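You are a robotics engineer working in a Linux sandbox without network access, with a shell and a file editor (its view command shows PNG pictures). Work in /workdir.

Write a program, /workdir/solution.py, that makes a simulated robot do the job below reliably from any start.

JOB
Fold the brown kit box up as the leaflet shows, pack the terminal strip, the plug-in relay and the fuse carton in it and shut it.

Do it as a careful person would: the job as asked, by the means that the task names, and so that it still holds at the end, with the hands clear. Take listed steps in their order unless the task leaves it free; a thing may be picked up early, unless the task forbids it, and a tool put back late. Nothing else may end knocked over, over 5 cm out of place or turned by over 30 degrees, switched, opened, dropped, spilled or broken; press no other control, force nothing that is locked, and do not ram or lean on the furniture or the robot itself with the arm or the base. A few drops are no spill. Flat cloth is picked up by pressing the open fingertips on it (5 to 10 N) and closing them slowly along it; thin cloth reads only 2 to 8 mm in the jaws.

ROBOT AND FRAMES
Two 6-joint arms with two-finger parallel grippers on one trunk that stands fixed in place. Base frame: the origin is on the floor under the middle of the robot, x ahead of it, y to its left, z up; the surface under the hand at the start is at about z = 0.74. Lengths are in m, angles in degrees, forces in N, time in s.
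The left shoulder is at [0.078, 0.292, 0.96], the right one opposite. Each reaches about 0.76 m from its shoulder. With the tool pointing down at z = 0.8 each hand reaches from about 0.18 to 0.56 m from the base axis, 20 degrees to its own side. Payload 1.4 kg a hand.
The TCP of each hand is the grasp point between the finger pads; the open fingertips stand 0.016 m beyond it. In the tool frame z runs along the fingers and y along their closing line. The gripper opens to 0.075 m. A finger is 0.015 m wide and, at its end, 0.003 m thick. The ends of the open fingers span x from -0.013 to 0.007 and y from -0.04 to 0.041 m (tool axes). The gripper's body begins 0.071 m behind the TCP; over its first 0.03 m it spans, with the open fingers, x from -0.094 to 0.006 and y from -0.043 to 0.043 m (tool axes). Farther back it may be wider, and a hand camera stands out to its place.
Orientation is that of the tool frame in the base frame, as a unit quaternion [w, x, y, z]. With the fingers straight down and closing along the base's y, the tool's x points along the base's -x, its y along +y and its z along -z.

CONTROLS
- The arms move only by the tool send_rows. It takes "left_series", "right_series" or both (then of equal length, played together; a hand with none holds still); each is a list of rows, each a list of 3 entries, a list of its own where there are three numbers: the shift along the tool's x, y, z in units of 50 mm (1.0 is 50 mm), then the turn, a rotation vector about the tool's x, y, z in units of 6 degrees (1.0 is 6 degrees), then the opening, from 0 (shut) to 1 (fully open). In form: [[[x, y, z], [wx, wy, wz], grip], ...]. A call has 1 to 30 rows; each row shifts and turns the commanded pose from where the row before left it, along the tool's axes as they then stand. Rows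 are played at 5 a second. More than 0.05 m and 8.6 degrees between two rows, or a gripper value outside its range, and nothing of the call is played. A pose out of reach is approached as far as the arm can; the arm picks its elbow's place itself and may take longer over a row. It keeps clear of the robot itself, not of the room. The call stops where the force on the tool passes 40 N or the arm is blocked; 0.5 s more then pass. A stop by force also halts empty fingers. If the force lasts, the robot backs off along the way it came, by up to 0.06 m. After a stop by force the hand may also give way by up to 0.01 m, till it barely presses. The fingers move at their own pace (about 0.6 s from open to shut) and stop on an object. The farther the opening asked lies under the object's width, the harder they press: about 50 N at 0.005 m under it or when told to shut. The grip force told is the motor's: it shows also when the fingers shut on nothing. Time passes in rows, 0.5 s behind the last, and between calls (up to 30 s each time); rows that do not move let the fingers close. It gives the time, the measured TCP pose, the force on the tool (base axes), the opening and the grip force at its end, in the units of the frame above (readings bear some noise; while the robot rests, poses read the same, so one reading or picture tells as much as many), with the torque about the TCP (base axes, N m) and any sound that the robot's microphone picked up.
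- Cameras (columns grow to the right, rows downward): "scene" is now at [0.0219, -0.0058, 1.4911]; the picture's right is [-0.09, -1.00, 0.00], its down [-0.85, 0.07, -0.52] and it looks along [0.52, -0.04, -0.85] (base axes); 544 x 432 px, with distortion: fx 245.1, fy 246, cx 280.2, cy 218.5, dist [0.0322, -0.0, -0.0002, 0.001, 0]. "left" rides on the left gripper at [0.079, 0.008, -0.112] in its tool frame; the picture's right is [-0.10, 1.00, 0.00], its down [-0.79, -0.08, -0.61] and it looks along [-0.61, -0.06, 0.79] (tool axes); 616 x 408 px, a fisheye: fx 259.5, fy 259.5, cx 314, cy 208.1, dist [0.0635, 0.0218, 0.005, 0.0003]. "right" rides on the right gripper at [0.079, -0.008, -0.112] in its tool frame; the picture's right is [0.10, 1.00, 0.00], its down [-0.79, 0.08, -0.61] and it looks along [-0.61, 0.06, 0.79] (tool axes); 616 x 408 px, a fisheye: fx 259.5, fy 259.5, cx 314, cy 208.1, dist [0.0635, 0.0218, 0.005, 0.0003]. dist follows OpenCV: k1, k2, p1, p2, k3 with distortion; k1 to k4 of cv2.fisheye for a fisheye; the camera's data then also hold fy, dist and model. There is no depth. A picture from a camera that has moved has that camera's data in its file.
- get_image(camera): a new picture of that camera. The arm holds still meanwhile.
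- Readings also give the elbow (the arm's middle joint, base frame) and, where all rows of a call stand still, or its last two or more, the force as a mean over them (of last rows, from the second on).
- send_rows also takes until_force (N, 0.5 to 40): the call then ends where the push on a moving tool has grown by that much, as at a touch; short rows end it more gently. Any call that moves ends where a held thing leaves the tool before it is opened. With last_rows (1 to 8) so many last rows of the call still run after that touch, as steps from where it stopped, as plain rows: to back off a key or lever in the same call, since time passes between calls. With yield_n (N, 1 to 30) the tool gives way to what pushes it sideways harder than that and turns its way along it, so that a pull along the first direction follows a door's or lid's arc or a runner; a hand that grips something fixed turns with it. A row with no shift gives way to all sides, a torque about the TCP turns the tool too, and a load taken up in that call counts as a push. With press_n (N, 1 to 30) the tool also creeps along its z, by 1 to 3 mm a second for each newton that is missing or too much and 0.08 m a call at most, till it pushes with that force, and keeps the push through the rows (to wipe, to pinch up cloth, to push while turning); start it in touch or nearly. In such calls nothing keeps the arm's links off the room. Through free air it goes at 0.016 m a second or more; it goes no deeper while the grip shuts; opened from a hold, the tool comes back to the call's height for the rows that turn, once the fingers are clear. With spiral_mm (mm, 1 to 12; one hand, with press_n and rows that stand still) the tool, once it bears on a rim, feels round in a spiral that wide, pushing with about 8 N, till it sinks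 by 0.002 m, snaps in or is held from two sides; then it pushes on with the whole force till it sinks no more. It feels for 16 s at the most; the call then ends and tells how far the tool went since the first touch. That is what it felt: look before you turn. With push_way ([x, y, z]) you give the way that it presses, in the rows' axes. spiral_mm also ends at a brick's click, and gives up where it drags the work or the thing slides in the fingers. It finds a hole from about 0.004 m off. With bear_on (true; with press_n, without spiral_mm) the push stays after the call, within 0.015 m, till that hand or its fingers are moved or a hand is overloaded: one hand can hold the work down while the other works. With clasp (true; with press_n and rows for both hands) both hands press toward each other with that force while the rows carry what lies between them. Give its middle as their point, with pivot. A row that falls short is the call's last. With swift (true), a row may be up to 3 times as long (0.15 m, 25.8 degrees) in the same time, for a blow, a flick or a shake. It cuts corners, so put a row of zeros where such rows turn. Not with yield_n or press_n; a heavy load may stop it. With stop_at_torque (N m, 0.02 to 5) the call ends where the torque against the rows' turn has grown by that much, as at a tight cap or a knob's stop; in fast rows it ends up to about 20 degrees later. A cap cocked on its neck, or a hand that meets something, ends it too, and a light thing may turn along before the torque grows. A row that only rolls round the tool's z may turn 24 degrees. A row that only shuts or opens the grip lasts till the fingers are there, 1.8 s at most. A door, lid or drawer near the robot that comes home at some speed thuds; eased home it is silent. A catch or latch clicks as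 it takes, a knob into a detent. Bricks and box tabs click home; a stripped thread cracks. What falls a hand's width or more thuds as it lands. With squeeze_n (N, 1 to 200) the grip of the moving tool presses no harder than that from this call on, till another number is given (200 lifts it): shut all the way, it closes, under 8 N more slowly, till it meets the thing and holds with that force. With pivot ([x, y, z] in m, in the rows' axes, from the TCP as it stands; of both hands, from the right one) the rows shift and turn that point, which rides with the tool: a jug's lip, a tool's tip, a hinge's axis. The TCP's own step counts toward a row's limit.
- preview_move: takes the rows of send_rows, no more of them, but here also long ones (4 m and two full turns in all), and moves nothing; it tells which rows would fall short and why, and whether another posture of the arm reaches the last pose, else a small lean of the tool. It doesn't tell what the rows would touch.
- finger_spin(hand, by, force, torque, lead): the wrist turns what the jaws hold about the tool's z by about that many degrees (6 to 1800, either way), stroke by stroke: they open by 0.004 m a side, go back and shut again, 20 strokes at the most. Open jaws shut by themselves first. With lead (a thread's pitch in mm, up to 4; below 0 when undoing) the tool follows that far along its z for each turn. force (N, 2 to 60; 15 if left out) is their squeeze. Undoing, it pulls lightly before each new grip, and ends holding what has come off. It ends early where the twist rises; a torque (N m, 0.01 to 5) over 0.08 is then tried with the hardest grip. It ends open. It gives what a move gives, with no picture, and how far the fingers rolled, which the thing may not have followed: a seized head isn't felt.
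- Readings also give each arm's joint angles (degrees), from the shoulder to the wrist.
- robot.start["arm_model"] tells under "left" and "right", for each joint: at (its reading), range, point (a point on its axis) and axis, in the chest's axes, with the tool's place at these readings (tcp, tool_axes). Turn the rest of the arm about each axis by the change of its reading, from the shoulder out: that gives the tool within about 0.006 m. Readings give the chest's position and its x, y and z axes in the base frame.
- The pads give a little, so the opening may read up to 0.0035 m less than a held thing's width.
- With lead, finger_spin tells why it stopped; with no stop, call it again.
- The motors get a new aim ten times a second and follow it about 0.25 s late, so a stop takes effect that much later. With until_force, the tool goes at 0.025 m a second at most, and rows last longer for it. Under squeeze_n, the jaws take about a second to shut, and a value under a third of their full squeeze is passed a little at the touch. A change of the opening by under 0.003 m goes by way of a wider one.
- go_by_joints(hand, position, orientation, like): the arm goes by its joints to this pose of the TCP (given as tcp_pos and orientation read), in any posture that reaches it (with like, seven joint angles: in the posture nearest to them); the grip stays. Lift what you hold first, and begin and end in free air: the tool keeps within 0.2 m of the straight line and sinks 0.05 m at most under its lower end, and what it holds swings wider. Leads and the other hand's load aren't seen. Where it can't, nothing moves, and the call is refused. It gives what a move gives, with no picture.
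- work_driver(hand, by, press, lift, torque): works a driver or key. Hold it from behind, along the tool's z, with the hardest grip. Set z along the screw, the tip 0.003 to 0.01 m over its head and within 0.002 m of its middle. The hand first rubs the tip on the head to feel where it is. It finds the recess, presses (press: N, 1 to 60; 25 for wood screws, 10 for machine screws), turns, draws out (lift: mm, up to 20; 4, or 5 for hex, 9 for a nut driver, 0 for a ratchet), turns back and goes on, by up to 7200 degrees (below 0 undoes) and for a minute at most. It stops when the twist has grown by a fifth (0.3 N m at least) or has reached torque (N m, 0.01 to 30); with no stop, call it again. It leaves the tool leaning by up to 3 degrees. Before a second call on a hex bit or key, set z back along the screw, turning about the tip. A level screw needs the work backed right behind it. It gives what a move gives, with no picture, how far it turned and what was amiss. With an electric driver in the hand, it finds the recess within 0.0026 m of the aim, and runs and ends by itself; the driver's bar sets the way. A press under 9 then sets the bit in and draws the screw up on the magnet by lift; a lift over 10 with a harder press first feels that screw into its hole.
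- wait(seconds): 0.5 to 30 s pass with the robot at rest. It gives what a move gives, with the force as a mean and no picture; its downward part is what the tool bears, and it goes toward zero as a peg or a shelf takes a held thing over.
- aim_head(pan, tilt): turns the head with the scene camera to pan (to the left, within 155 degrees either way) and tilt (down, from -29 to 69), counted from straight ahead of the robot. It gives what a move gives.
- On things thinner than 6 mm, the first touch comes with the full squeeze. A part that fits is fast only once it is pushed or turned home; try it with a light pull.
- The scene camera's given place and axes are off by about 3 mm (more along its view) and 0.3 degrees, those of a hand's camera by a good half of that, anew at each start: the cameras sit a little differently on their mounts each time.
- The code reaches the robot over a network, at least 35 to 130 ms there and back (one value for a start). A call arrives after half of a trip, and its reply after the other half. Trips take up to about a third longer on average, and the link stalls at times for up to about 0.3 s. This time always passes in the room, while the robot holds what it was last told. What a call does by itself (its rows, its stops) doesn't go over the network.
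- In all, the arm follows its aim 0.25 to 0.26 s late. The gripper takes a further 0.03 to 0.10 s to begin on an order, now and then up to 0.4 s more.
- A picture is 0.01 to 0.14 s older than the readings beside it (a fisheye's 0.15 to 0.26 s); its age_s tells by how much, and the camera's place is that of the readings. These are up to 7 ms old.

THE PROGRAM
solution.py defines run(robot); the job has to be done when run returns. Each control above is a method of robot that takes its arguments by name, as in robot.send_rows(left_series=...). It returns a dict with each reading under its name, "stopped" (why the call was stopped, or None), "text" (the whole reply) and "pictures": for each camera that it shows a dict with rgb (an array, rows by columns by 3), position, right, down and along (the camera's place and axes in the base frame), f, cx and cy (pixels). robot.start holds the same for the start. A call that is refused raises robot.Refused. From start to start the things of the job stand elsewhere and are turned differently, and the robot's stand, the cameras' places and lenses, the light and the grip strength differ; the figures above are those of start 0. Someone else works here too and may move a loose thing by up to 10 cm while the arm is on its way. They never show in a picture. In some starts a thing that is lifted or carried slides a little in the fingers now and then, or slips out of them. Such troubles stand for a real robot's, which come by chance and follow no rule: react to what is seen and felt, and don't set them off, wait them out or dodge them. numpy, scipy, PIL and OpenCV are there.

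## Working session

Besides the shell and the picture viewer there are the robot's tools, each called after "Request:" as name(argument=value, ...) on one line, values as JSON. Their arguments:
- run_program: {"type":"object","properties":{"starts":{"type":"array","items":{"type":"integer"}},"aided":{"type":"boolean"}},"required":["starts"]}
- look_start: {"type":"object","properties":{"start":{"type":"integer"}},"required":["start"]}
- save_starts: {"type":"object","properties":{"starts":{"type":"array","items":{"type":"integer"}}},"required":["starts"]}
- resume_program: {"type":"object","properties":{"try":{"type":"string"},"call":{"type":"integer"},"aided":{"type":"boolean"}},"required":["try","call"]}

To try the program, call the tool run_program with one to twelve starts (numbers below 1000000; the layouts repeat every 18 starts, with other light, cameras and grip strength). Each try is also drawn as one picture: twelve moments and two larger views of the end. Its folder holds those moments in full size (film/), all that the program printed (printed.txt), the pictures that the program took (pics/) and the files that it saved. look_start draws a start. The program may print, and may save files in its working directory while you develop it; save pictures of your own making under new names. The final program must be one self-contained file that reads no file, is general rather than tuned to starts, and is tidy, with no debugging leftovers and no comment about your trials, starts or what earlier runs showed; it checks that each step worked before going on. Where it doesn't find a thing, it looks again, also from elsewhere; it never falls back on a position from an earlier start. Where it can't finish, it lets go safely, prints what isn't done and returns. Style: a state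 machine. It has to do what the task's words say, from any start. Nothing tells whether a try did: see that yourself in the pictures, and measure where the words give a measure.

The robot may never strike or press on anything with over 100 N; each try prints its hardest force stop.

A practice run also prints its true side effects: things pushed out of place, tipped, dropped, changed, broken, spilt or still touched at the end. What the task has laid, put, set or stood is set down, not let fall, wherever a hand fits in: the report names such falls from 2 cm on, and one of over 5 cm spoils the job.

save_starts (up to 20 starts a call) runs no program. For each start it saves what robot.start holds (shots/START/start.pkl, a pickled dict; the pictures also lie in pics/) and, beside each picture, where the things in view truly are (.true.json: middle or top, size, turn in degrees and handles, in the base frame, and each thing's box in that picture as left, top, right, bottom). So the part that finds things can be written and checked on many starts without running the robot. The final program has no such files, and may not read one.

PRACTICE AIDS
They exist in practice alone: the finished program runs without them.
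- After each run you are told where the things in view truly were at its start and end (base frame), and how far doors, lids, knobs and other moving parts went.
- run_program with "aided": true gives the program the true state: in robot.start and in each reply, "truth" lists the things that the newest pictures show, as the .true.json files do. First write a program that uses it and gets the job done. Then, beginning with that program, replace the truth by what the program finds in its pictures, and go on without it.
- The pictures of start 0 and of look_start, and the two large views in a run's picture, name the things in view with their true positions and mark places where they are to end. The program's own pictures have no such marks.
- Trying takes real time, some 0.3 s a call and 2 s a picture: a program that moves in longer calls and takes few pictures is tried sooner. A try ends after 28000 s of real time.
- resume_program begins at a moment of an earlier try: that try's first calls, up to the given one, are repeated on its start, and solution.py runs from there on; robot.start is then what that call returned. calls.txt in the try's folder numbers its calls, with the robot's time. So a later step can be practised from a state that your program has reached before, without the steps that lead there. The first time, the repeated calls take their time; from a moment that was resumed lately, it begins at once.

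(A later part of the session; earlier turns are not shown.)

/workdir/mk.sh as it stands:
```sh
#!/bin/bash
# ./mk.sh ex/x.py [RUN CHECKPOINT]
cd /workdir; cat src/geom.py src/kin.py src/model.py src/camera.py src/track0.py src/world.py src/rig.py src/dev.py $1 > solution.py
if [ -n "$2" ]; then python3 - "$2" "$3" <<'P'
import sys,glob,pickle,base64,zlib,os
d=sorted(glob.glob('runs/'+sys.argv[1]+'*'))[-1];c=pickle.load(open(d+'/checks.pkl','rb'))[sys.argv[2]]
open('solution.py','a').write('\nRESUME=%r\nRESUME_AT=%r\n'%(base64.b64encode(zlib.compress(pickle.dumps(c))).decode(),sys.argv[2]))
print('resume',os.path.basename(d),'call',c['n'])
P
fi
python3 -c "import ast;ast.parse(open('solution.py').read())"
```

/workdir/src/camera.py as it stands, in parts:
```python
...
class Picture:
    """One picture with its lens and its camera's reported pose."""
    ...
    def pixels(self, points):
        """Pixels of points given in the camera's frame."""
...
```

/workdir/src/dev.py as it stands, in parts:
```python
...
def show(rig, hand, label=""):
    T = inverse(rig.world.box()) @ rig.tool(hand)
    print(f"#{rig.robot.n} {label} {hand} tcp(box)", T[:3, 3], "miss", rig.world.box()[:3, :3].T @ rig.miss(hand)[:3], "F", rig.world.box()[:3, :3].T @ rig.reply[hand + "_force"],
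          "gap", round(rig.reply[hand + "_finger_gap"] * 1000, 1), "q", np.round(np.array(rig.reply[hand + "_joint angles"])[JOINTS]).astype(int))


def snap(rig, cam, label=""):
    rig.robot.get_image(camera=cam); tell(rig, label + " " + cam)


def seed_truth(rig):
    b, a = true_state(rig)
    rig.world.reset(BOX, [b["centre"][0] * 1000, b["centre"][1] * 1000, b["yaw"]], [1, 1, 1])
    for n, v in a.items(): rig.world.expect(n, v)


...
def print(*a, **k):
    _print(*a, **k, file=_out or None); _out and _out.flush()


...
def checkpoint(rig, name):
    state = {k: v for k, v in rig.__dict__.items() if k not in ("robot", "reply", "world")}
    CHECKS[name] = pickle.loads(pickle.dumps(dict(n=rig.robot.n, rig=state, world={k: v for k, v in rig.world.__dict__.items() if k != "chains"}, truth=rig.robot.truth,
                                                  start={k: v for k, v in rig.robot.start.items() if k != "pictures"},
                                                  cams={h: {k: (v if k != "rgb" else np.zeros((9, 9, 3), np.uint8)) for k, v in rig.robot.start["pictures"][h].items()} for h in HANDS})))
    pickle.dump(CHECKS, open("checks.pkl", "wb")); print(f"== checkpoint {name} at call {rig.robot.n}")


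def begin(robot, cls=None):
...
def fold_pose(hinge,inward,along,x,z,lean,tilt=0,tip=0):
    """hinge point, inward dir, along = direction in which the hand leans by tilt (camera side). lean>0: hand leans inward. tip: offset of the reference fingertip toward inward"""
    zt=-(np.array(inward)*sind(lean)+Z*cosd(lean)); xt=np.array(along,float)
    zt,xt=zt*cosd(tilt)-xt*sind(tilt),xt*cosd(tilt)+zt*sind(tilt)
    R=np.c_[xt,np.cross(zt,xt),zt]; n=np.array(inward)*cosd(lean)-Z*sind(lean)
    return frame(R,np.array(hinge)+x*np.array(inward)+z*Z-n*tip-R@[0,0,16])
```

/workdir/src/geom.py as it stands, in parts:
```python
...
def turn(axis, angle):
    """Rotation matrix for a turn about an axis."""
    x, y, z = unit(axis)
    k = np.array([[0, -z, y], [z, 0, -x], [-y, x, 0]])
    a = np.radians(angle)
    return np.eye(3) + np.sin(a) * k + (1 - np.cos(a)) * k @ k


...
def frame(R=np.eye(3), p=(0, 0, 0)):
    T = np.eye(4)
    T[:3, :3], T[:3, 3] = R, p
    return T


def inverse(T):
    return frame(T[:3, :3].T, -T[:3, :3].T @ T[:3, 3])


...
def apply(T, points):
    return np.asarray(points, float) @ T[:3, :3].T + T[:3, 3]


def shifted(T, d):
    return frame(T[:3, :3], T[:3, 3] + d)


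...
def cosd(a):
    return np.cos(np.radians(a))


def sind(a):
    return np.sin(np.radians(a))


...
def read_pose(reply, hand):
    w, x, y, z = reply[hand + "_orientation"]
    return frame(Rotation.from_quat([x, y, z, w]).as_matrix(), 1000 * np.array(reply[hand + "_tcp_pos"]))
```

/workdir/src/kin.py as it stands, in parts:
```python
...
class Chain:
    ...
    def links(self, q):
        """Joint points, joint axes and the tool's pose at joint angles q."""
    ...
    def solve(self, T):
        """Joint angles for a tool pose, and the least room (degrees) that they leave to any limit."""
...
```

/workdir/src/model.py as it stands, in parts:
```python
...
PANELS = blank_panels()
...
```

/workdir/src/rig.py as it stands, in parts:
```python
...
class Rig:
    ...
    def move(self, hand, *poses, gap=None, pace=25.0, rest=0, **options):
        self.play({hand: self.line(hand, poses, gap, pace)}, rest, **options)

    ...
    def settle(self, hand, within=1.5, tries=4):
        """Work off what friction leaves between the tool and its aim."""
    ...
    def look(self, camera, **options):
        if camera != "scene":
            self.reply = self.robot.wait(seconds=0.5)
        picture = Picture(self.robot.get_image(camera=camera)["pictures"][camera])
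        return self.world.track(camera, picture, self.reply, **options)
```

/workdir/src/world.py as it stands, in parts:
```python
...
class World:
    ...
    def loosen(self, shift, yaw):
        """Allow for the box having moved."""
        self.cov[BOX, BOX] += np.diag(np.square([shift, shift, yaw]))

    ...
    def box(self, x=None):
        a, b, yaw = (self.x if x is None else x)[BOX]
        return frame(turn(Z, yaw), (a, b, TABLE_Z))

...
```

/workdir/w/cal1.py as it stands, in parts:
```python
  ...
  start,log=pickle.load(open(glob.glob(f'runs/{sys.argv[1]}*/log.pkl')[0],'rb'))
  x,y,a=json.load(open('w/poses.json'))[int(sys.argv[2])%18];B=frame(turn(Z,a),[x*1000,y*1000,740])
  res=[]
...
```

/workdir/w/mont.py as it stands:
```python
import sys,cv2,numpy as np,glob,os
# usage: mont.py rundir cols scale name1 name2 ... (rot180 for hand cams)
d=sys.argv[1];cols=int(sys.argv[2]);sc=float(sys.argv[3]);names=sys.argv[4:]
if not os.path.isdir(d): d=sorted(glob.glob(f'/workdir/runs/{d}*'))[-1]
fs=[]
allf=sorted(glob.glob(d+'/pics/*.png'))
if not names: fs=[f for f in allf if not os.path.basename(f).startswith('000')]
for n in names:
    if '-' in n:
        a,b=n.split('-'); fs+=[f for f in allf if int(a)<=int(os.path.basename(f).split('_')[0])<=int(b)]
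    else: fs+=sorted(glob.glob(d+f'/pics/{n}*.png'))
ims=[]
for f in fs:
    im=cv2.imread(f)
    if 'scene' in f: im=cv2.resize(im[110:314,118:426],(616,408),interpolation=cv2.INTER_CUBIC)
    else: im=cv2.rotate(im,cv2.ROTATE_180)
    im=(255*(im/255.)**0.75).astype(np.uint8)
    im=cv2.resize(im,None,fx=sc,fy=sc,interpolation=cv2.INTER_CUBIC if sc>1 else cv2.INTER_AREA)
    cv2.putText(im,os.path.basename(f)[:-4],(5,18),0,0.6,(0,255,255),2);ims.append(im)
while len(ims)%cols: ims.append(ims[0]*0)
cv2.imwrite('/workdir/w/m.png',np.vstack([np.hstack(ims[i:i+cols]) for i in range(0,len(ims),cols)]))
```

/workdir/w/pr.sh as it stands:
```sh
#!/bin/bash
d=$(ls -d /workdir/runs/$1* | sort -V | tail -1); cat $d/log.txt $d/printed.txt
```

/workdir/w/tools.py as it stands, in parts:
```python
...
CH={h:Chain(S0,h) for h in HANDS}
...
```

```bash
cd /workdir; ls runs/011_start1/pics/*.png | xargs -n1 basename | tr '\n' ' '; python3 - <<'E'
exec(open('/workdir/w/tools.py').read())
L=pickle.load(open('runs/011_start1/moves.pkl','rb'))
for h,c,r in L[:3]: print(h,c[:3,3],r[h+'_tcp_pos'])
import json
for f in sorted(glob.glob('runs/011_start1/pics/*right.json')): print(f,json.load(open(f))['position'])
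E
python3 w/mont.py 011 3 0.7 | head
```

```text
086_left.png 087_scene.png 090_scene.png 094_right.png 099_left.png 103_left.png 106_left.png 108_left.png 110_left.png 112_left.png 114_left.png 117_left.png 119_left.png 121_left.png 123_left.png 125_left.png 128_left.png 129_scene.png 132_left.png 134_left.png 137_left.png 139_left.png 141_left.png 143_left.png right [ 411.3 -155.3  769.8] [0.415, -0.1565, 0.7751]
right [ 411.1 -154.3  733.6] [0.4149, -0.1559, 0.7588]
left [243.   98.6 805.1] [0.2446, 0.0976, 0.807]
runs/011_start1/pics/094_right.json [0.4251, -0.2805, 0.8327]
```

View /workdir/runs/011_start1/film.png

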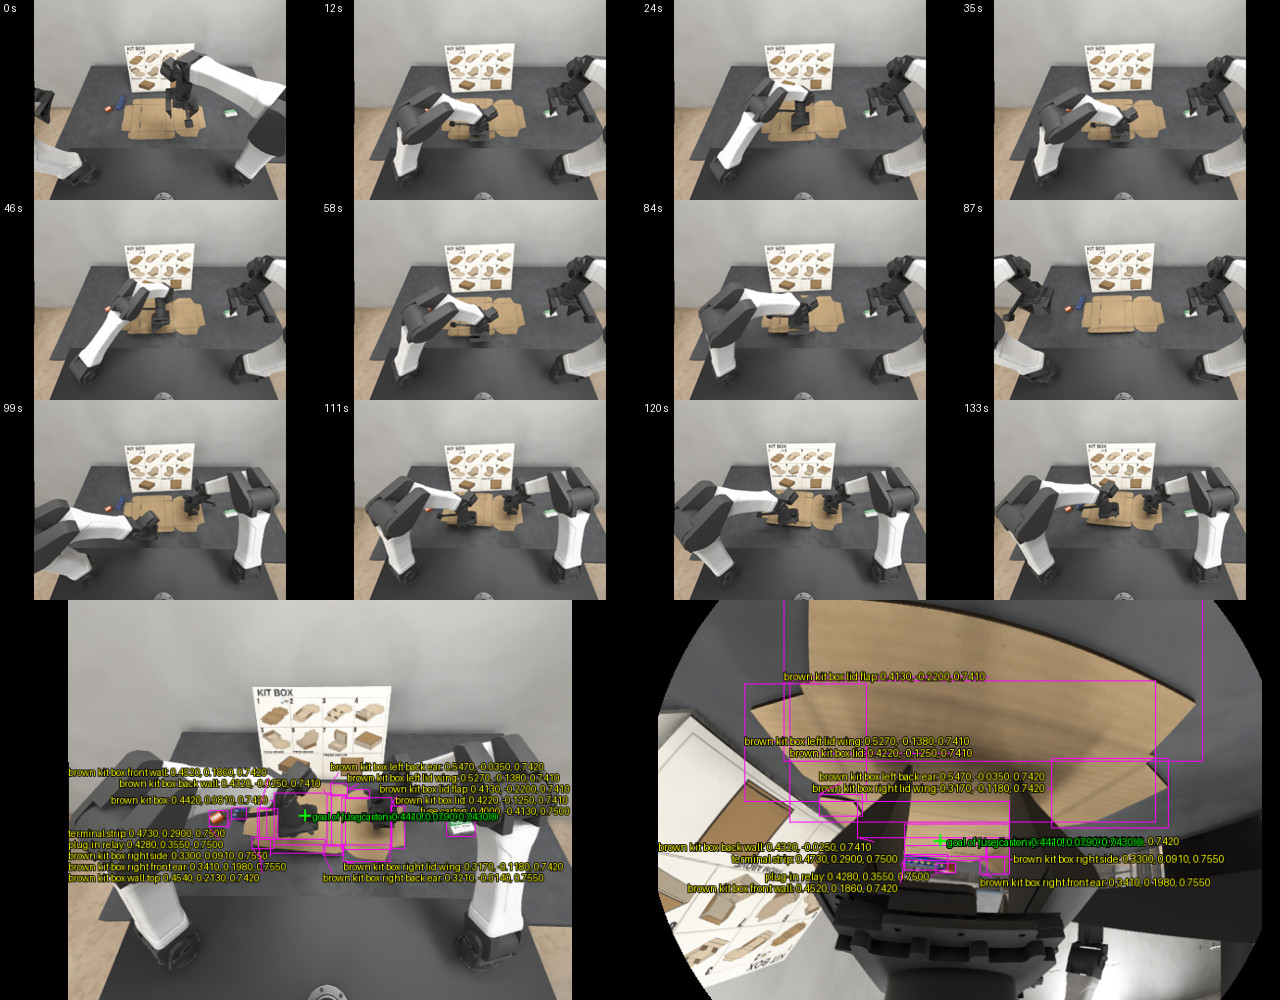

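```bash
cd /workdir; cat > ex/e7.py <<'E'
def run(robot):
    rig=begin(robot); w=rig.world
    rig.move('right',shifted(rig.aim['right'],(0,0,100)),shifted(rig.aim['right'],(-100,-200,200)))
    h='left'; snap(rig,h); seed_truth(rig); w.loosen(1,1); print(rig.look(h)); B=w.box()
    P=lambda x,z,lean,tip=0,tilt=15: B@fold_pose((91.4,0,0),-X,-Y,x,z,lean,tilt,tip)
    rig.move(h,P(-30,90,-10),P(-50,60,-30),gap=44); print(rig.look(h)); B=w.box()
    rig.move(h,P(-25,17,-30),pace=10); rig.settle(h); show(rig,h); snap(rig,h)
    rig.move(h,P(-13,17,-30),gap=0,rest=6,squeeze_n=20); show(rig,h,'closed'); snap(rig,h)
    checkpoint(rig,'clamped')
    for lean in (-15,0,15,30,45):
        rig.move(h,P(20*sind(lean),20*cosd(lean)-4,lean),pace=6); show(rig,h,str(lean)); snap(rig,h)
    checkpoint(rig,'leaning')
    rig.move(h,P(20,16,35,-10),gap=25,rest=1); snap(rig,h,'open');
    rig.move(h,P(24,16,20,-20),P(30,12,0,-30),gap=60,pace=4); show(rig,h); snap(rig,h)
    for z in (5,-5,-15):
        rig.move(h,P(32,z,-8,-30),pace=4); show(rig,h); snap(rig,h)
    rig.move(h,P(20,30,0,-30),P(-10,70,0,-30),pace=8); snap(rig,h,'released'); snap(rig,'scene')
    checkpoint(rig,'folded')
E
./mk.sh ex/e7.py 011 unfolded
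```

```text
resume 011_start1 call 123
```

Request:
resume_program(try="011_start1", call=123, aided=true)

```text
start 1: the program crashed; ended at 156 s after 22 calls; force stops 0; side effects: kit box right side is still touched; picture: runs/012_start1/film.png
truly, at the start (base frame, m): brown kit box middle [0.376, 0.073, 0.741], turned -179.0 degrees; terminal strip middle [0.473, 0.29, 0.75], turned 171.0 degrees; brown kit box inside top [0.376, 0.071, 0.743], turned -179.0 degrees; plug-in relay middle [0.428, 0.355, 0.75], turned -50.0 degrees; fuse carton middle [0.4, -0.413, 0.75], turned -79.0 degrees; brown kit box right back ear middle [0.263, -0.035, 0.741], turned to 0.0 degrees (shut 90.0, open 0.0); brown kit box right lid wing middle [0.275, -0.139, 0.741], turned to 0.0 degrees (shut 90.0, open 0.0); brown kit box back wall middle [0.378, -0.033, 0.741], turned to -0.0 degrees (shut 90.0, open 0.0); brown kit box lid middle [0.38, -0.134, 0.741], turned to 0.0 degrees (shut 90.0, open 0.0); brown kit box right side middle [0.26, 0.07, 0.741], turned to 0.0 degrees (shut 90.0, open 0.0); brown kit box lid flap middle [0.382, -0.23, 0.741], turned to 0.0 degrees (shut 90.0, open 0.0); brown kit box left lid wing middle [0.486, -0.134, 0.741], turned to 0.0 degrees (shut 90.0, open 0.0); brown kit box left back ear middle [0.493, -0.03, 0.741], turned to 0.0 degrees (shut 90.0, open 0.0); brown kit box right front ear middle [0.258, 0.178, 0.741], turned to -0.0 degrees (shut 90.0, open 0.0); brown kit box left side middle [0.491, 0.075, 0.741], turned to 0.0 degrees (shut 90.0, open 0.0); brown kit box front wall middle [0.373, 0.178, 0.741], turned to -0.0 degrees (shut 90.0, open 0.0)
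truly, at the end (base frame, m): brown kit box middle [0.454, 0.072, 0.741], turned 175.0 degrees; brown kit box inside top [0.454, 0.07, 0.743], turned 175.0 degrees; plug-in relay middle [0.428, 0.355, 0.75], turned -50.0 degrees; fuse carton middle [0.4, -0.413, 0.75], turned -79.0 degrees; brown kit box right side middle [0.376, 0.079, 0.761], turned to 124.4 degrees (shut 90.0, open 0.0); brown kit box right front ear middle [0.386, 0.186, 0.761], turned to -0.0 degrees (shut 90.0, open 0.0); brown kit box right back ear middle [0.367, -0.026, 0.761], turned to 0.1 degrees (shut 90.0, open 0.0); brown kit box front wall middle [0.464, 0.177, 0.742], turned to 0.1 degrees (shut 90.0, open 0.0); brown kit box back wall middle [0.444, -0.033, 0.741], turned to 0.0 degrees (shut 90.0, open 0.0); brown kit box wall top middle [0.466, 0.204, 0.742], turned to -0.0 degrees (shut 90.0, open 0.0); brown kit box inner wall middle [0.469, 0.231, 0.742], turned to -0.0 degrees (shut 90.0, open 0.0); brown kit box left side middle [0.569, 0.061, 0.742], turned to 0.4 degrees (shut 90.0, open 0.0); brown kit box left front ear middle [0.579, 0.168, 0.742], turned to 0.9 degrees (shut 90.0, open 0.0); brown kit box left back ear middle [0.559, -0.043, 0.742], turned to 1.1 degrees (shut 90.0, open 0.0); brown kit box right lid wing middle [0.33, -0.127, 0.742], turned to 0.3 degrees (shut 90.0, open 0.0); brown kit box lid middle [0.435, -0.134, 0.742], turned to -0.0 degrees (shut 90.0, open 0.0)
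truly, parts that move: brown kit box right back ear turns from 90 (shut) to 0 (open) degrees: 0 at the start, 0 to 0.1 on the way, 0.1 at the end; brown kit box right lid wing turns from 90 (shut) to 0 (open) degrees: 0 at the start, 0 to 0.3 on the way, 0.3 at the end; brown kit box back wall turns from 90 (shut) to 0 (open) degrees: -0 at the start, -0 to 1.3 on the way, 0 at the end; brown kit box lid turns from 90 (shut) to 0 (open) degrees: 0 at the start, 0 to 2.2 on the way, -0 at the end; brown kit box right side turns from 90 (shut) to 0 (open) degrees: 0 at the start, 0 to 124.4 on the way, 124.4 at the end; brown kit box lid flap turns from 90 (shut) to 0 (open) degrees: 0 at the start, 0 to 0.1 on the way, 0.1 at the end; brown kit box left lid wing turns from 90 (shut) to 0 (open) degrees: 0 at the start, 0 to 0.1 on the way, 0.1 at the end; brown kit box left back ear turns from 90 (shut) to 0 (open) degrees: 0 at the start, 0 to 1.4 on the way, 1.1 at the end
Traceback (most recent call last):
  File "solution.py", line 701, in run
    rig.move(h,P(20*sind(lean),20*cosd(lean)-4,lean),pace=6); show(rig,h,str(lean)); snap(rig,h)
    ~~~~~~~~^^^^^^^^^^^^^^^^^^^^^^^^^^^^^^^^^^^^^^^^^^^^^^^^
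  File "solution.py", line 562, in move
    self.play({hand: self.line(hand, poses, gap, pace)}, rest, **options)
    ~~~~~~~~~^^^^^^^^^^^^^^^^^^^^^^^^^^^^^^^^^^^^^^^^^^^^^^^^^^^^^^^^^^^^
  File "solution.py", line 654, in _logged
    _play(self, paths, *a, **k)
    ~~~~~^^^^^^^^^^^^^^^^^^^^^^
  File "solution.py", line 547, in play
    raise Hindered(self.reply["stopped"] or "a pose is out of reach")
<run_path>.Hindered: a pose is out of reach
```

```bash
cd /workdir; w/pr.sh
```

```text
#125  left truth ([0.441, 0.08, 0.742], 174.0, 0) {'s+': 33.7}
(np.float64(0.9933774834437086), 151)
(np.float64(1.0), 178)
#133  left tcp(box) [123.9  -4.1  29.9] miss [ 0.2 -0.1  0.4] F [ 0.9 -0.9  0. ] gap 43.7 q [ 49  19 148 -22  96 -51]
#134  left truth ([0.441, 0.08, 0.742], 174.0, 0) {'s+': 33.7}
#135 closed left tcp(box) [113.   -3.   29.5] miss [-0.9 -1.2  0.8] F [ 2.2 -0.8  1.2] gap 10.4 q [ 47  20 146 -22  94 -53]
#136  left truth ([0.452, 0.079, 0.741], 176.0, 0) {'s+': 48.9}
== checkpoint clamped at call 136
#137 -15 left tcp(box) [91.8  1.1 39.2] miss [ 8.8 -5.2 -9. ] F [ 3.1 -0.6  1. ] gap 2.5 q [ 41  22 131   1  84 -54]
#138  left truth ([0.456, 0.074, 0.741], 176.0, 0) {'s+': 71.1}
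#139 0 left tcp(box) [82.3  1.3 40.8] miss [ 9.1 -5.5 -9.4] F [ 3.  -1.3  2.7] gap 2.5 q [ 36  30 114  24  75 -57]
#140  left truth ([0.456, 0.074, 0.742], 176.0, 0) {'s+': 86.1}
#141 15 left tcp(box) [73.2  0.2 40. ] miss [ 9.  -4.3 -9.8] F [ 0.7 -0.5  2.5] gap 2.5 q [ 32  42  94  46  68 -60]
#142  left truth ([0.456, 0.074, 0.741], 176.0, 0) {'s+': 101.1}
#143 30 left tcp(box) [65.   0.4 37.1] miss [  8.7  -4.6 -10.4] F [4.1 0.4 2.6] gap 2.5 q [ 29  58  68  71  62 -65]
#144  left truth ([0.456, 0.073, 0.741], 175.0, 0) {'s+': 116.3, 'be-': 1.1}
   !! call 145 left hand out of reach, approached as far as the arm can row 4 (row 4: joint 4 at its end (1 is at the shoulder); short by 0.004 m and 3.0 degrees)
Traceback (most recent call last):
  File "solution.py", line 701, in run
    rig.move(h,P(20*sind(lean),20*cosd(lean)-4,lean),pace=6); show(rig,h,str(lean)); snap(rig,h)
    ~~~~~~~~^^^^^^^^^^^^^^^^^^^^^^^^^^^^^^^^^^^^^^^^^^^^^^^^
  File "solution.py", line 562, in move
    self.play({hand: self.line(hand, poses, gap, pace)}, rest, **options)
    ~~~~~~~~~^^^^^^^^^^^^^^^^^^^^^^^^^^^^^^^^^^^^^^^^^^^^^^^^^^^^^^^^^^^^
  File "solution.py", line 654, in _logged
    _play(self, paths, *a, **k)
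    ~~~~~^^^^^^^^^^^^^^^^^^^^^^
  File "solution.py", line 547, in play
    raise Hindered(self.reply["stopped"] or "a pose is out of reach")
<run_path>.Hindered: a pose is out of reach
```

```bash
cd /workdir; cat > ex/e7.py <<'E'
def run(robot):
    rig=begin(robot); w=rig.world
    h='left'; snap(rig,h); seed_truth(rig); B=w.box()
    P=lambda x,z,lean,tip=0,tilt=15: B@fold_pose((91.4,0,0),-X,-Y,x,z,lean,tilt,tip)
    rig.move(h,*[P(24*sind(lean),24*cosd(lean)-2,lean) for lean in (-15,0,15,35)],pace=8); show(rig,h); snap(rig,h); seed_truth(rig); B=w.box()
    checkpoint(rig,'leaning')
    rig.move(h,P(20,20,30,-10),gap=25,rest=1); snap(rig,h,'open');
    rig.move(h,P(24,16,20,-20),P(30,12,0,-30),gap=60,pace=4); show(rig,h); snap(rig,h)
    for z in (5,-5,-15):
        rig.move(h,P(32,z,-4,-30),pace=4); show(rig,h); snap(rig,h)
    rig.move(h,P(20,30,0,-30),P(-10,70,0,-30),pace=8); snap(rig,h,'released'); snap(rig,'scene')
    checkpoint(rig,'folded')
    seed_truth(rig); B=w.box()
    rig.move(h,P(0,70,0),P(0,25,0),gap=50); rig.move(h,P(0,25,0),gap=0,rest=5); snap(rig,h)
    for lean in (-20,-40):
        rig.move(h,P(24*sind(lean),24*cosd(lean)-2,lean),pace=8); show(rig,h); snap(rig,h)
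    rig.move(h,rig.aim[h],gap=60,rest=4); snap(rig,h)
E
./mk.sh ex/e7.py 012 clamped
```

```text
resume 012_start1 call 136
```

Request:
resume_program(try="012_start1", call=136, aided=true)

```text
start 1: the program ran to its end; ended at 175 s after 25 calls; force stops 0; side effects: kit box right side is still touched; picture: runs/013_start1/film.png
truly, at the start (base frame, m): brown kit box middle [0.376, 0.073, 0.741], turned -179.0 degrees; terminal strip middle [0.473, 0.29, 0.75], turned 171.0 degrees; brown kit box inside top [0.376, 0.071, 0.743], turned -179.0 degrees; plug-in relay middle [0.428, 0.355, 0.75], turned -50.0 degrees; fuse carton middle [0.4, -0.413, 0.75], turned -79.0 degrees; brown kit box right back ear middle [0.263, -0.035, 0.741], turned to 0.0 degrees (shut 90.0, open 0.0); brown kit box right lid wing middle [0.275, -0.139, 0.741], turned to 0.0 degrees (shut 90.0, open 0.0); brown kit box back wall middle [0.378, -0.033, 0.741], turned to -0.0 degrees (shut 90.0, open 0.0); brown kit box lid middle [0.38, -0.134, 0.741], turned to 0.0 degrees (shut 90.0, open 0.0); brown kit box right side middle [0.26, 0.07, 0.741], turned to 0.0 degrees (shut 90.0, open 0.0); brown kit box lid flap middle [0.382, -0.23, 0.741], turned to 0.0 degrees (shut 90.0, open 0.0); brown kit box left lid wing middle [0.486, -0.134, 0.741], turned to 0.0 degrees (shut 90.0, open 0.0); brown kit box left back ear middle [0.493, -0.03, 0.741], turned to 0.0 degrees (shut 90.0, open 0.0); brown kit box right front ear middle [0.258, 0.178, 0.741], turned to -0.0 degrees (shut 90.0, open 0.0); brown kit box left side middle [0.491, 0.075, 0.741], turned to 0.0 degrees (shut 90.0, open 0.0); brown kit box front wall middle [0.373, 0.178, 0.741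], turned to -0.0 degrees (shut 90.0, open 0.0)
truly, at the end (base frame, m): brown kit box middle [0.496, 0.066, 0.743], turned 177.0 degrees; brown kit box inside top [0.496, 0.064, 0.745], turned 177.0 degrees; plug-in relay middle [0.428, 0.355, 0.75], turned -50.0 degrees; fuse carton middle [0.4, -0.413, 0.75], turned -79.0 degrees; brown kit box right side middle [0.382, 0.071, 0.75], turned to 22.1 degrees (shut 90.0, open 0.0); brown kit box right back ear middle [0.378, -0.034, 0.75], turned to 0.1 degrees (shut 90.0, open 0.0); brown kit box right front ear middle [0.387, 0.178, 0.75], turned to -0.0 degrees (shut 90.0, open 0.0); brown kit box back wall middle [0.491, -0.04, 0.743], turned to 0.1 degrees (shut 90.0, open 0.0); brown kit box front wall middle [0.501, 0.171, 0.743], turned to 0.1 degrees (shut 90.0, open 0.0); brown kit box wall top middle [0.502, 0.199, 0.743], turned to 0.0 degrees (shut 90.0, open 0.0); brown kit box inner wall middle [0.503, 0.226, 0.743], turned to 0.0 degrees (shut 90.0, open 0.0); brown kit box right lid wing middle [0.381, -0.139, 0.742], turned to 0.5 degrees (shut 90.0, open 0.0); brown kit box left side middle [0.611, 0.06, 0.745], turned to 0.2 degrees (shut 90.0, open 0.0); brown kit box lid middle [0.487, -0.14, 0.743], turned to 0.0 degrees (shut 90.0, open 0.0); brown kit box left back ear middle [0.607, -0.045, 0.746], turned to 1.1 degrees (shut 90.0, open 0.0); brown kit box left front ear middle [0.616, 0.168, 0.745], turned to 0.2 degrees (shut 90.0, open 0.0)
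truly, parts that move: brown kit box right back ear turns from 90 (shut) to 0 (open) degrees: 0 at the start, 0 to 0.1 on the way, 0.1 at the end; brown kit box right lid wing turns from 90 (shut) to 0 (open) degrees: 0 at the start, 0 to 0.5 on the way, 0.5 at the end; brown kit box back wall turns from 90 (shut) to 0 (open) degrees: -0 at the start, -0.1 to 0.4 on the way, 0.1 at the end; brown kit box lid turns from 90 (shut) to 0 (open) degrees: 0 at the start, 0 to 0.1 on the way, 0 at the end; brown kit box right side turns from 90 (shut) to 0 (open) degrees: 0 at the start, 0 to 123 on the way, 22.1 at the end; brown kit box lid flap turns from 90 (shut) to 0 (open) degrees: 0 at the start, 0 to 0.1 on the way, 0.1 at the end; brown kit box left lid wing turns from 90 (shut) to 0 (open) degrees: 0 at the start, 0 to 0.1 on the way, 0.1 at the end; brown kit box left back ear turns from 90 (shut) to 0 (open) degrees: 0 at the start, 0 to 1.3 on the way, 1.1 at the end
```

```bash
cd /workdir; w/pr.sh | grep -v '^  *\(File\|~\|got\|_play\|self\|raise\|rig\)'
```

```text
#137  left truth ([0.452, 0.078, 0.741], 176.0, 0) {'s+': 52.9}
#138  left tcp(box) [66.7 -0.3 35.9] miss [ 2.1 -3.8 -5.6] F [ 5.5 -2.2  1.3] gap 2.5 q [ 28  69  50  85  60 -66]
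#139  left truth ([0.46, 0.07, 0.742], 176.0, 0) {'s+': 123.0, 'be-': 1.1}
== checkpoint leaning at call 139
#141 open left truth ([0.487, 0.066, 0.742], 177.0, 0) {'s+': 94.3, 'be-': 1.1}
#142  left tcp(box) [39.1 -4.1 22.9] miss [-7.7 -0.1  4.5] F [-1.7  0.5  0.1] gap 59.9 q [ 31  46  90  38  73 -60]
#143  left truth ([0.497, 0.065, 0.741], 177.0, 0) {'s+': 77.4, 'be-': 1.1}
#144  left tcp(box) [36.3 -4.2 18.3] miss [-5.7  0.   4.3] F [-1.2  0.3  0.1] gap 59.6 q [ 32  44  95  30  75 -60]
#145  left truth ([0.498, 0.065, 0.741], 177.0, 0) {'s+': 75.9, 'be-': 1.1}
#146  left tcp(box) [34.7 -3.  17.2] miss [-4.2 -1.2 -4.7] F [1.  0.5 2.8] gap 59.6 q [ 32  44  95  30  75 -60]
#147  left truth ([0.5, 0.065, 0.741], 177.0, 0) {'s+': 75.8, 'be-': 1.1}
#148  left tcp(box) [34.6 -3.5 16.3] miss [ -4.   -0.7 -13.8] F [ 1.6 -0.8  8.1] gap 59.6 q [ 32  44  95  29  75 -60]
#149  left truth ([0.5, 0.065, 0.741], 177.0, 0) {'s+': 75.8, 'be-': 1.1}
#151 released left truth ([0.5, 0.065, 0.742], 177.0, 0) {'s+': 60.9, 'be-': 1.1}
#152  scene truth ([0.5, 0.065, 0.742], 177.0, 0) {'s+': 60.9, 'be-': 1.1}
== checkpoint folded at call 152
#155  left truth ([0.499, 0.065, 0.741], 177.0, 0) {'s+': 55.1, 'be-': 1.1}
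#156  left tcp(box) [102.2  -2.   30.3] miss [ 2.7 -2.2  4.8] F [-1.4  1.4 -0.3] gap 0.0 q [ 39  31 120   3  86 -55]
#157  left truth ([0.499, 0.065, 0.741], 177.0, 0) {'s+': 55.1, 'be-': 1.1}
#158  left tcp(box) [110.2   0.9  32.2] miss [ 6.6 -5.  -4. ] F [ 0.4 -0.2  1.2] gap 0.0 q [ 46  30 138 -32 100 -56]
#159  left truth ([0.498, 0.065, 0.741], 177.0, 0) {'s+': 47.3, 'be-': 1.1}
#161  left truth ([0.496, 0.066, 0.743], 177.0, 1) {'s+': 22.1, 'be-': 1.1}
```

```bash
cd /workdir; cat > w/id1.py <<'E'
exec(open('/workdir/w/tools.py').read())
np.set_printoptions(precision=3)
A=[];Bv=[];Q=[]
for run in ['007','008','009','011','012','013']:
    f=glob.glob(f'runs/{run}*/moves.pkl')
    if not f: continue
    for h,c,r in pickle.load(open(f[0],'rb')):
        ch=CH[h];qc=ch.solve(c)[0];q=ch.solve(read_pose(r,h))[0]
        pts,ax,T=ch.links(q)
        F=np.array(r[h+'_force']);M=np.array(r[h+'_moment'])
        tau=np.cross(ax,(T[:3,3]-pts)/1000)@F+ax@M
        A.append(qc-q);Bv.append(tau);Q.append(q)
A=np.array(A);Bv=np.array(Bv)
for j in range(6):
    k=np.polyfit(np.radians(A[:,j]),-Bv[:,j],1);res=-Bv[:,j]-np.polyval(k,np.radians(A[:,j]))
    print(j,'kp',k[0].round(1),'c',k[1].round(3),'res',res.std().round(3),'range',A[:,j].min().round(2),A[:,j].max().round(2))
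free=np.abs(Bv[:,1])<1.5
print(np.round(A[free][:40],2))
E
python3 w/id1.py
```

```text
0 kp 56.8 c -0.076 res 0.271 range -1.47 0.56
1 kp 56.1 c 0.029 res 0.805 range -1.02 4.65
2 kp 66.7 c 0.063 res 0.486 range -2.07 1.22
3 kp 13.4 c 0.035 res 0.454 range -9.94 1.97
4 kp 6.7 c 0.056 res 0.155 range -1.58 3.4
5 kp 10.9 c -0.006 res 0.063 range -1.54 0.67
[[ 0.16  0.63 -0.48 -0.56  0.5  -0.42]
 [ 0.49  0.63  0.48 -0.65  0.52  0.43]
 [ 0.54  0.59  0.36 -0.51  0.77  0.51]
 [ 0.39 -0.74  0.38 -0.71  0.5   0.67]
 [ 0.23  0.58 -0.51 -0.48  0.5  -0.52]
 [ 0.46  0.58  0.75 -0.96  0.53  0.6 ]
 [ 0.3   0.74  0.19 -0.36  0.35  0.17]
 [ 0.27 -0.92  0.49 -0.58  0.61  0.21]
 [ 0.07 -0.59  0.5  -0.71  0.48  0.3 ]
 [ 0.02 -0.75  0.14 -0.39  0.4   0.11]
 [-0.02 -0.86 -0.15 -0.07  0.4  -0.03]
 [-0.1  -0.49 -0.44  0.27  0.27 -0.28]
 [-0.85  2.51 -0.62 -4.    1.78 -1.03]
 [-0.59  2.12 -0.34 -4.82  1.59 -1.15]
 [ 0.25 -0.51  0.29 -0.35  0.53  0.33]
 [ 0.13 -0.49  0.3  -0.53  0.33 -0.02]
 [ 0.18 -0.24  0.25 -0.37  0.25  0.05]
 [ 0.11 -0.02  0.19 -0.29  0.2  -0.02]
 [ 0.06  0.2   0.09 -0.16  0.14 -0.07]
 [-0.69  2.96 -0.79 -4.97  1.1  -0.72]
 [ 0.39 -0.65  0.37 -0.26  0.4   0.4 ]
 [ 0.33 -0.63 -0.61  0.48  0.43  0.35]
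 [ 0.11  0.7   0.4  -0.41 -0.52 -0.4 ]
 [ 0.56  0.06  0.69 -0.85  0.76  0.44]
 [ 0.18  0.74  0.42 -0.89  0.12  0.35]
 [ 0.29  0.31  0.45 -0.85  0.25  0.35]
 [-0.09  0.25 -0.31 -0.2  -0.19 -0.21]
 [-0.4  -0.39 -0.65 -0.74  0.45 -0.73]
 [-0.38 -0.25 -0.82 -1.13  0.34 -0.82]
 [-0.57  0.28 -1.27 -1.28 -0.2  -1.06]
 [-0.56  0.35 -1.4  -1.92  0.01 -1.15]
 [-0.52  0.49 -1.76 -2.69  0.28 -1.04]
 [-0.51  0.34 -1.81 -3.95  0.2  -0.99]
 [-0.61  0.75 -1.99 -5.98  0.83 -1.46]
 [-0.5   0.67 -2.07 -6.91  0.88 -1.53]
 [-0.48  0.46 -1.96 -7.66  0.87 -1.39]
 [ 0.29 -0.73  0.45  0.46  0.31  0.23]
 [-0.17  0.71  0.51 -0.76 -0.4  -0.43]
 [ 0.19 -0.76  0.63 -0.6   0.23  0.09]
 [ 0.17 -0.79  0.57 -0.57  0.29  0.16]]
```

```bash
cd /workdir; cat >> w/id1.py <<'E'
print('----')
np.set_printoptions(precision=2)
for i in range(0,len(A),3): print(i,np.radians(A[i])*[80,80,80,10,10,10],-Bv[i])
E
python3 w/id1.py | sed -n '/----/,$p'
```

```text
----
0 [ 0.23  0.88 -0.67 -0.1   0.09 -0.07] [ 0.27 -0.16 -0.82 -0.63 -0.07 -0.1 ]
3 [ 0.11  5.95  1.34 -0.83  0.05  0.05] [ 0.13  4.54  1.53 -1.2  -0.09 -0.02]
6 [-1.48  5.51  0.63 -0.75 -0.2  -0.16] [-1.23  4.25  1.14 -1.13  0.01 -0.19]
9 [-0.57  4.62  1.03 -0.82  0.1  -0.16] [-0.68  2.95  0.36 -1.42  0.32 -0.29]
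12 [-0.36  3.88  0.07 -0.83  0.26 -0.23] [-0.51  2.31  0.04 -1.57  0.49 -0.33]
15 [ 0.32  0.8  -0.71 -0.08  0.09 -0.09] [ 0.29 -0.26 -1.07 -0.81 -0.07 -0.12]
18 [ 0.22  6.49  1.37 -0.95  0.05  0.03] [ 0.27  5.03  1.46 -1.52 -0.09 -0.06]
21 [-1.62  5.63  0.84 -0.9  -0.19 -0.2 ] [-1.48  4.36  1.02 -1.34  0.15 -0.22]
24 [-0.45  3.36  1.7  -1.16  0.59 -0.19] [-0.4   3.79  1.54 -0.99  0.49 -0.17]
27 [ 0.03 -1.05  0.2  -0.07  0.07  0.02] [ 0.13 -0.04  0.35  0.33 -0.01  0.01]
30 [ 0.25  4.5   1.63 -0.69  0.06  0.06] [ 0.1   3.41  1.23 -0.93  0.05 -0.03]
33 [-1.07  4.04  0.42 -0.67  0.12 -0.13] [-0.6   2.49  0.55 -0.87  0.14 -0.14]
36 [-0.82  2.96 -0.47 -0.84  0.28 -0.2 ] [-0.67  1.   -0.66 -1.35  0.28 -0.25]
39 [ 0.18 -0.69  0.41 -0.09  0.06 -0.  ] [-0.09  0.19  1.06  0.76  0.03  0.1 ]
42 [ 0.09  0.27  0.13 -0.03  0.02 -0.01] [ 0.12  0.29  0.33  0.11 -0.09  0.04]
45 [-1.71  5.06  0.97 -1.06  0.02 -0.21] [-1.75  4.2   0.63 -1.53  0.33 -0.33]
48 [-0.43  3.12 -0.05 -1.07  0.19 -0.07] [-0.73  2.67  0.88 -0.87  0.45 -0.03]
51 [ 0.46 -0.88 -0.86  0.08  0.08  0.06] [-0.17 -0.23  0.06  0.26  0.1   0.06]
54 [ 0.79  0.08  0.97 -0.15  0.13  0.08] [ 0.13 -0.    0.47  0.3  -0.06  0.1 ]
57 [-0.13  0.35 -0.43 -0.04 -0.03 -0.04] [-0.29 -0.22 -0.97 -0.57  0.13 -0.1 ]
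60 [-0.79  0.39 -1.77 -0.22 -0.03 -0.18] [-0.19 -0.91 -1.56 -0.75  0.11 -0.12]
63 [-0.71  0.48 -2.53 -0.69  0.03 -0.17] [-0.62 -0.49 -1.86 -1.27  0.31 -0.21]
66 [-0.67  0.64 -2.73 -1.34  0.15 -0.24] [-0.74 -0.11 -2.36 -1.87  0.39 -0.3 ]
69 [-0.24  0.99  0.72 -0.13 -0.07 -0.08] [ 0.19  0.2  -0.08 -0.16 -0.15 -0.03]
72 [ 0.16  0.34  0.43 -0.04  0.05  0.02] [ 0.18  0.14 -0.08 -0.1  -0.11  0.02]
75 [-0.59  0.72 -0.51  0.04 -0.08 -0.07] [-0.15 -0.03 -0.47 -0.36  0.08 -0.1 ]
78 [-0.5   1.17 -0.29 -0.2  -0.07 -0.06] [-0.06  0.08 -0.35 -0.2  -0.03 -0.03]
81 [-0.47  0.69 -0.89 -0.01  0.   -0.04] [-0.15 -0.01 -0.65 -0.3   0.01 -0.09]
84 [-0.04  2.76 -0.45  0.12 -0.04 -0.16] [ 0.18  0.9   0.3  -0.13 -0.03 -0.12]
87 [ 0.05  1.4  -1.14 -0.35  0.16 -0.  ] [-0.42 -0.48 -1.15 -1.14  0.09 -0.2 ]
90 [-0.03  0.93  0.7  -0.5   0.15 -0.04] [-0.38  1.08  0.44 -0.04  0.15 -0.03]
93 [-0.39  0.96  1.29 -0.15 -0.04  0.01] [-0.24  0.5   0.11 -0.13  0.12 -0.09]
96 [ 0.35  0.96  1.07 -0.16  0.1  -0.06] [-0.05  0.32  0.06  0.03 -0.    0.01]
```

```bash
cd /workdir; cat > w/top.py <<'E'
exec(open('/workdir/w/tools.py').read())
P=json.load(open('w/poses.json'));ims=[]
S=4.0
xs=np.arange(900,50,-S);ys=np.arange(650,-650,-S)
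G=np.stack([*np.meshgrid(xs,ys,indexing='ij'),np.full((len(xs),len(ys)),740.)],-1)
px=lambda p:(int((650-p[1])/S),int((900-p[0])/S))
for s in range(18):
    st=pickle.load(open(f'shots/{s}/start.pkl','rb'));p=Picture(st['pictures']['scene'])
    uv=p.pixels(apply(inverse(p.pose),G)).astype(np.float32)
    im=cv2.remap((255*(p.rgb/255)**.7).astype(np.uint8)[...,::-1].copy(),uv[...,0],uv[...,1],cv2.INTER_LINEAR)
    B=frame(turn(Z,P[s][2]),(P[s][0]*1000,P[s][1]*1000,740))
    for n in PANELS: cv2.polylines(im,[np.array([px(apply(B,[*q,0])) for q in PANELS[n][3]])],True,(0,255,255),1)
    seen={}
    for f in glob.glob(f'shots/{s}/pics/*.true.json'):
        d=json.load(open(f))
        for t in (d if isinstance(d,list) else d['things']): seen[t['name']]=t
    for n,t in seen.items():
        if 'kit box' in n and 'leaf' not in n or 'centre' not in t or 'size' not in t: continue
        T=frame(turn(Z,t['yaw']),np.array(t['centre'])*1000);a,b=np.array(t['size'][:2])*500
        cv2.polylines(im,[np.array([px(apply(T,[i*a,j*b,0])) for i,j in((1,1),(1,-1),(-1,-1),(-1,1))])],True,(0,0,255),1)
    for x in (200,400,600): cv2.circle(im,px((x,0)),2,(0,255,0),-1)
    for y in (300,-300): cv2.circle(im,px((60,y)),3,(0,255,0),-1); cv2.circle(im,px((400,y)),2,(0,255,0),-1)
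    cv2.putText(im,str(s),(3,16),0,.6,(255,0,0),2);ims.append(im)
ims+=[ims[0]*0]*2
cv2.imwrite('w/m.png',np.vstack([np.hstack(ims[i:i+4]) for i in range(0,20,4)]))
E
python3 w/top.py
```

```text
(no output)
```

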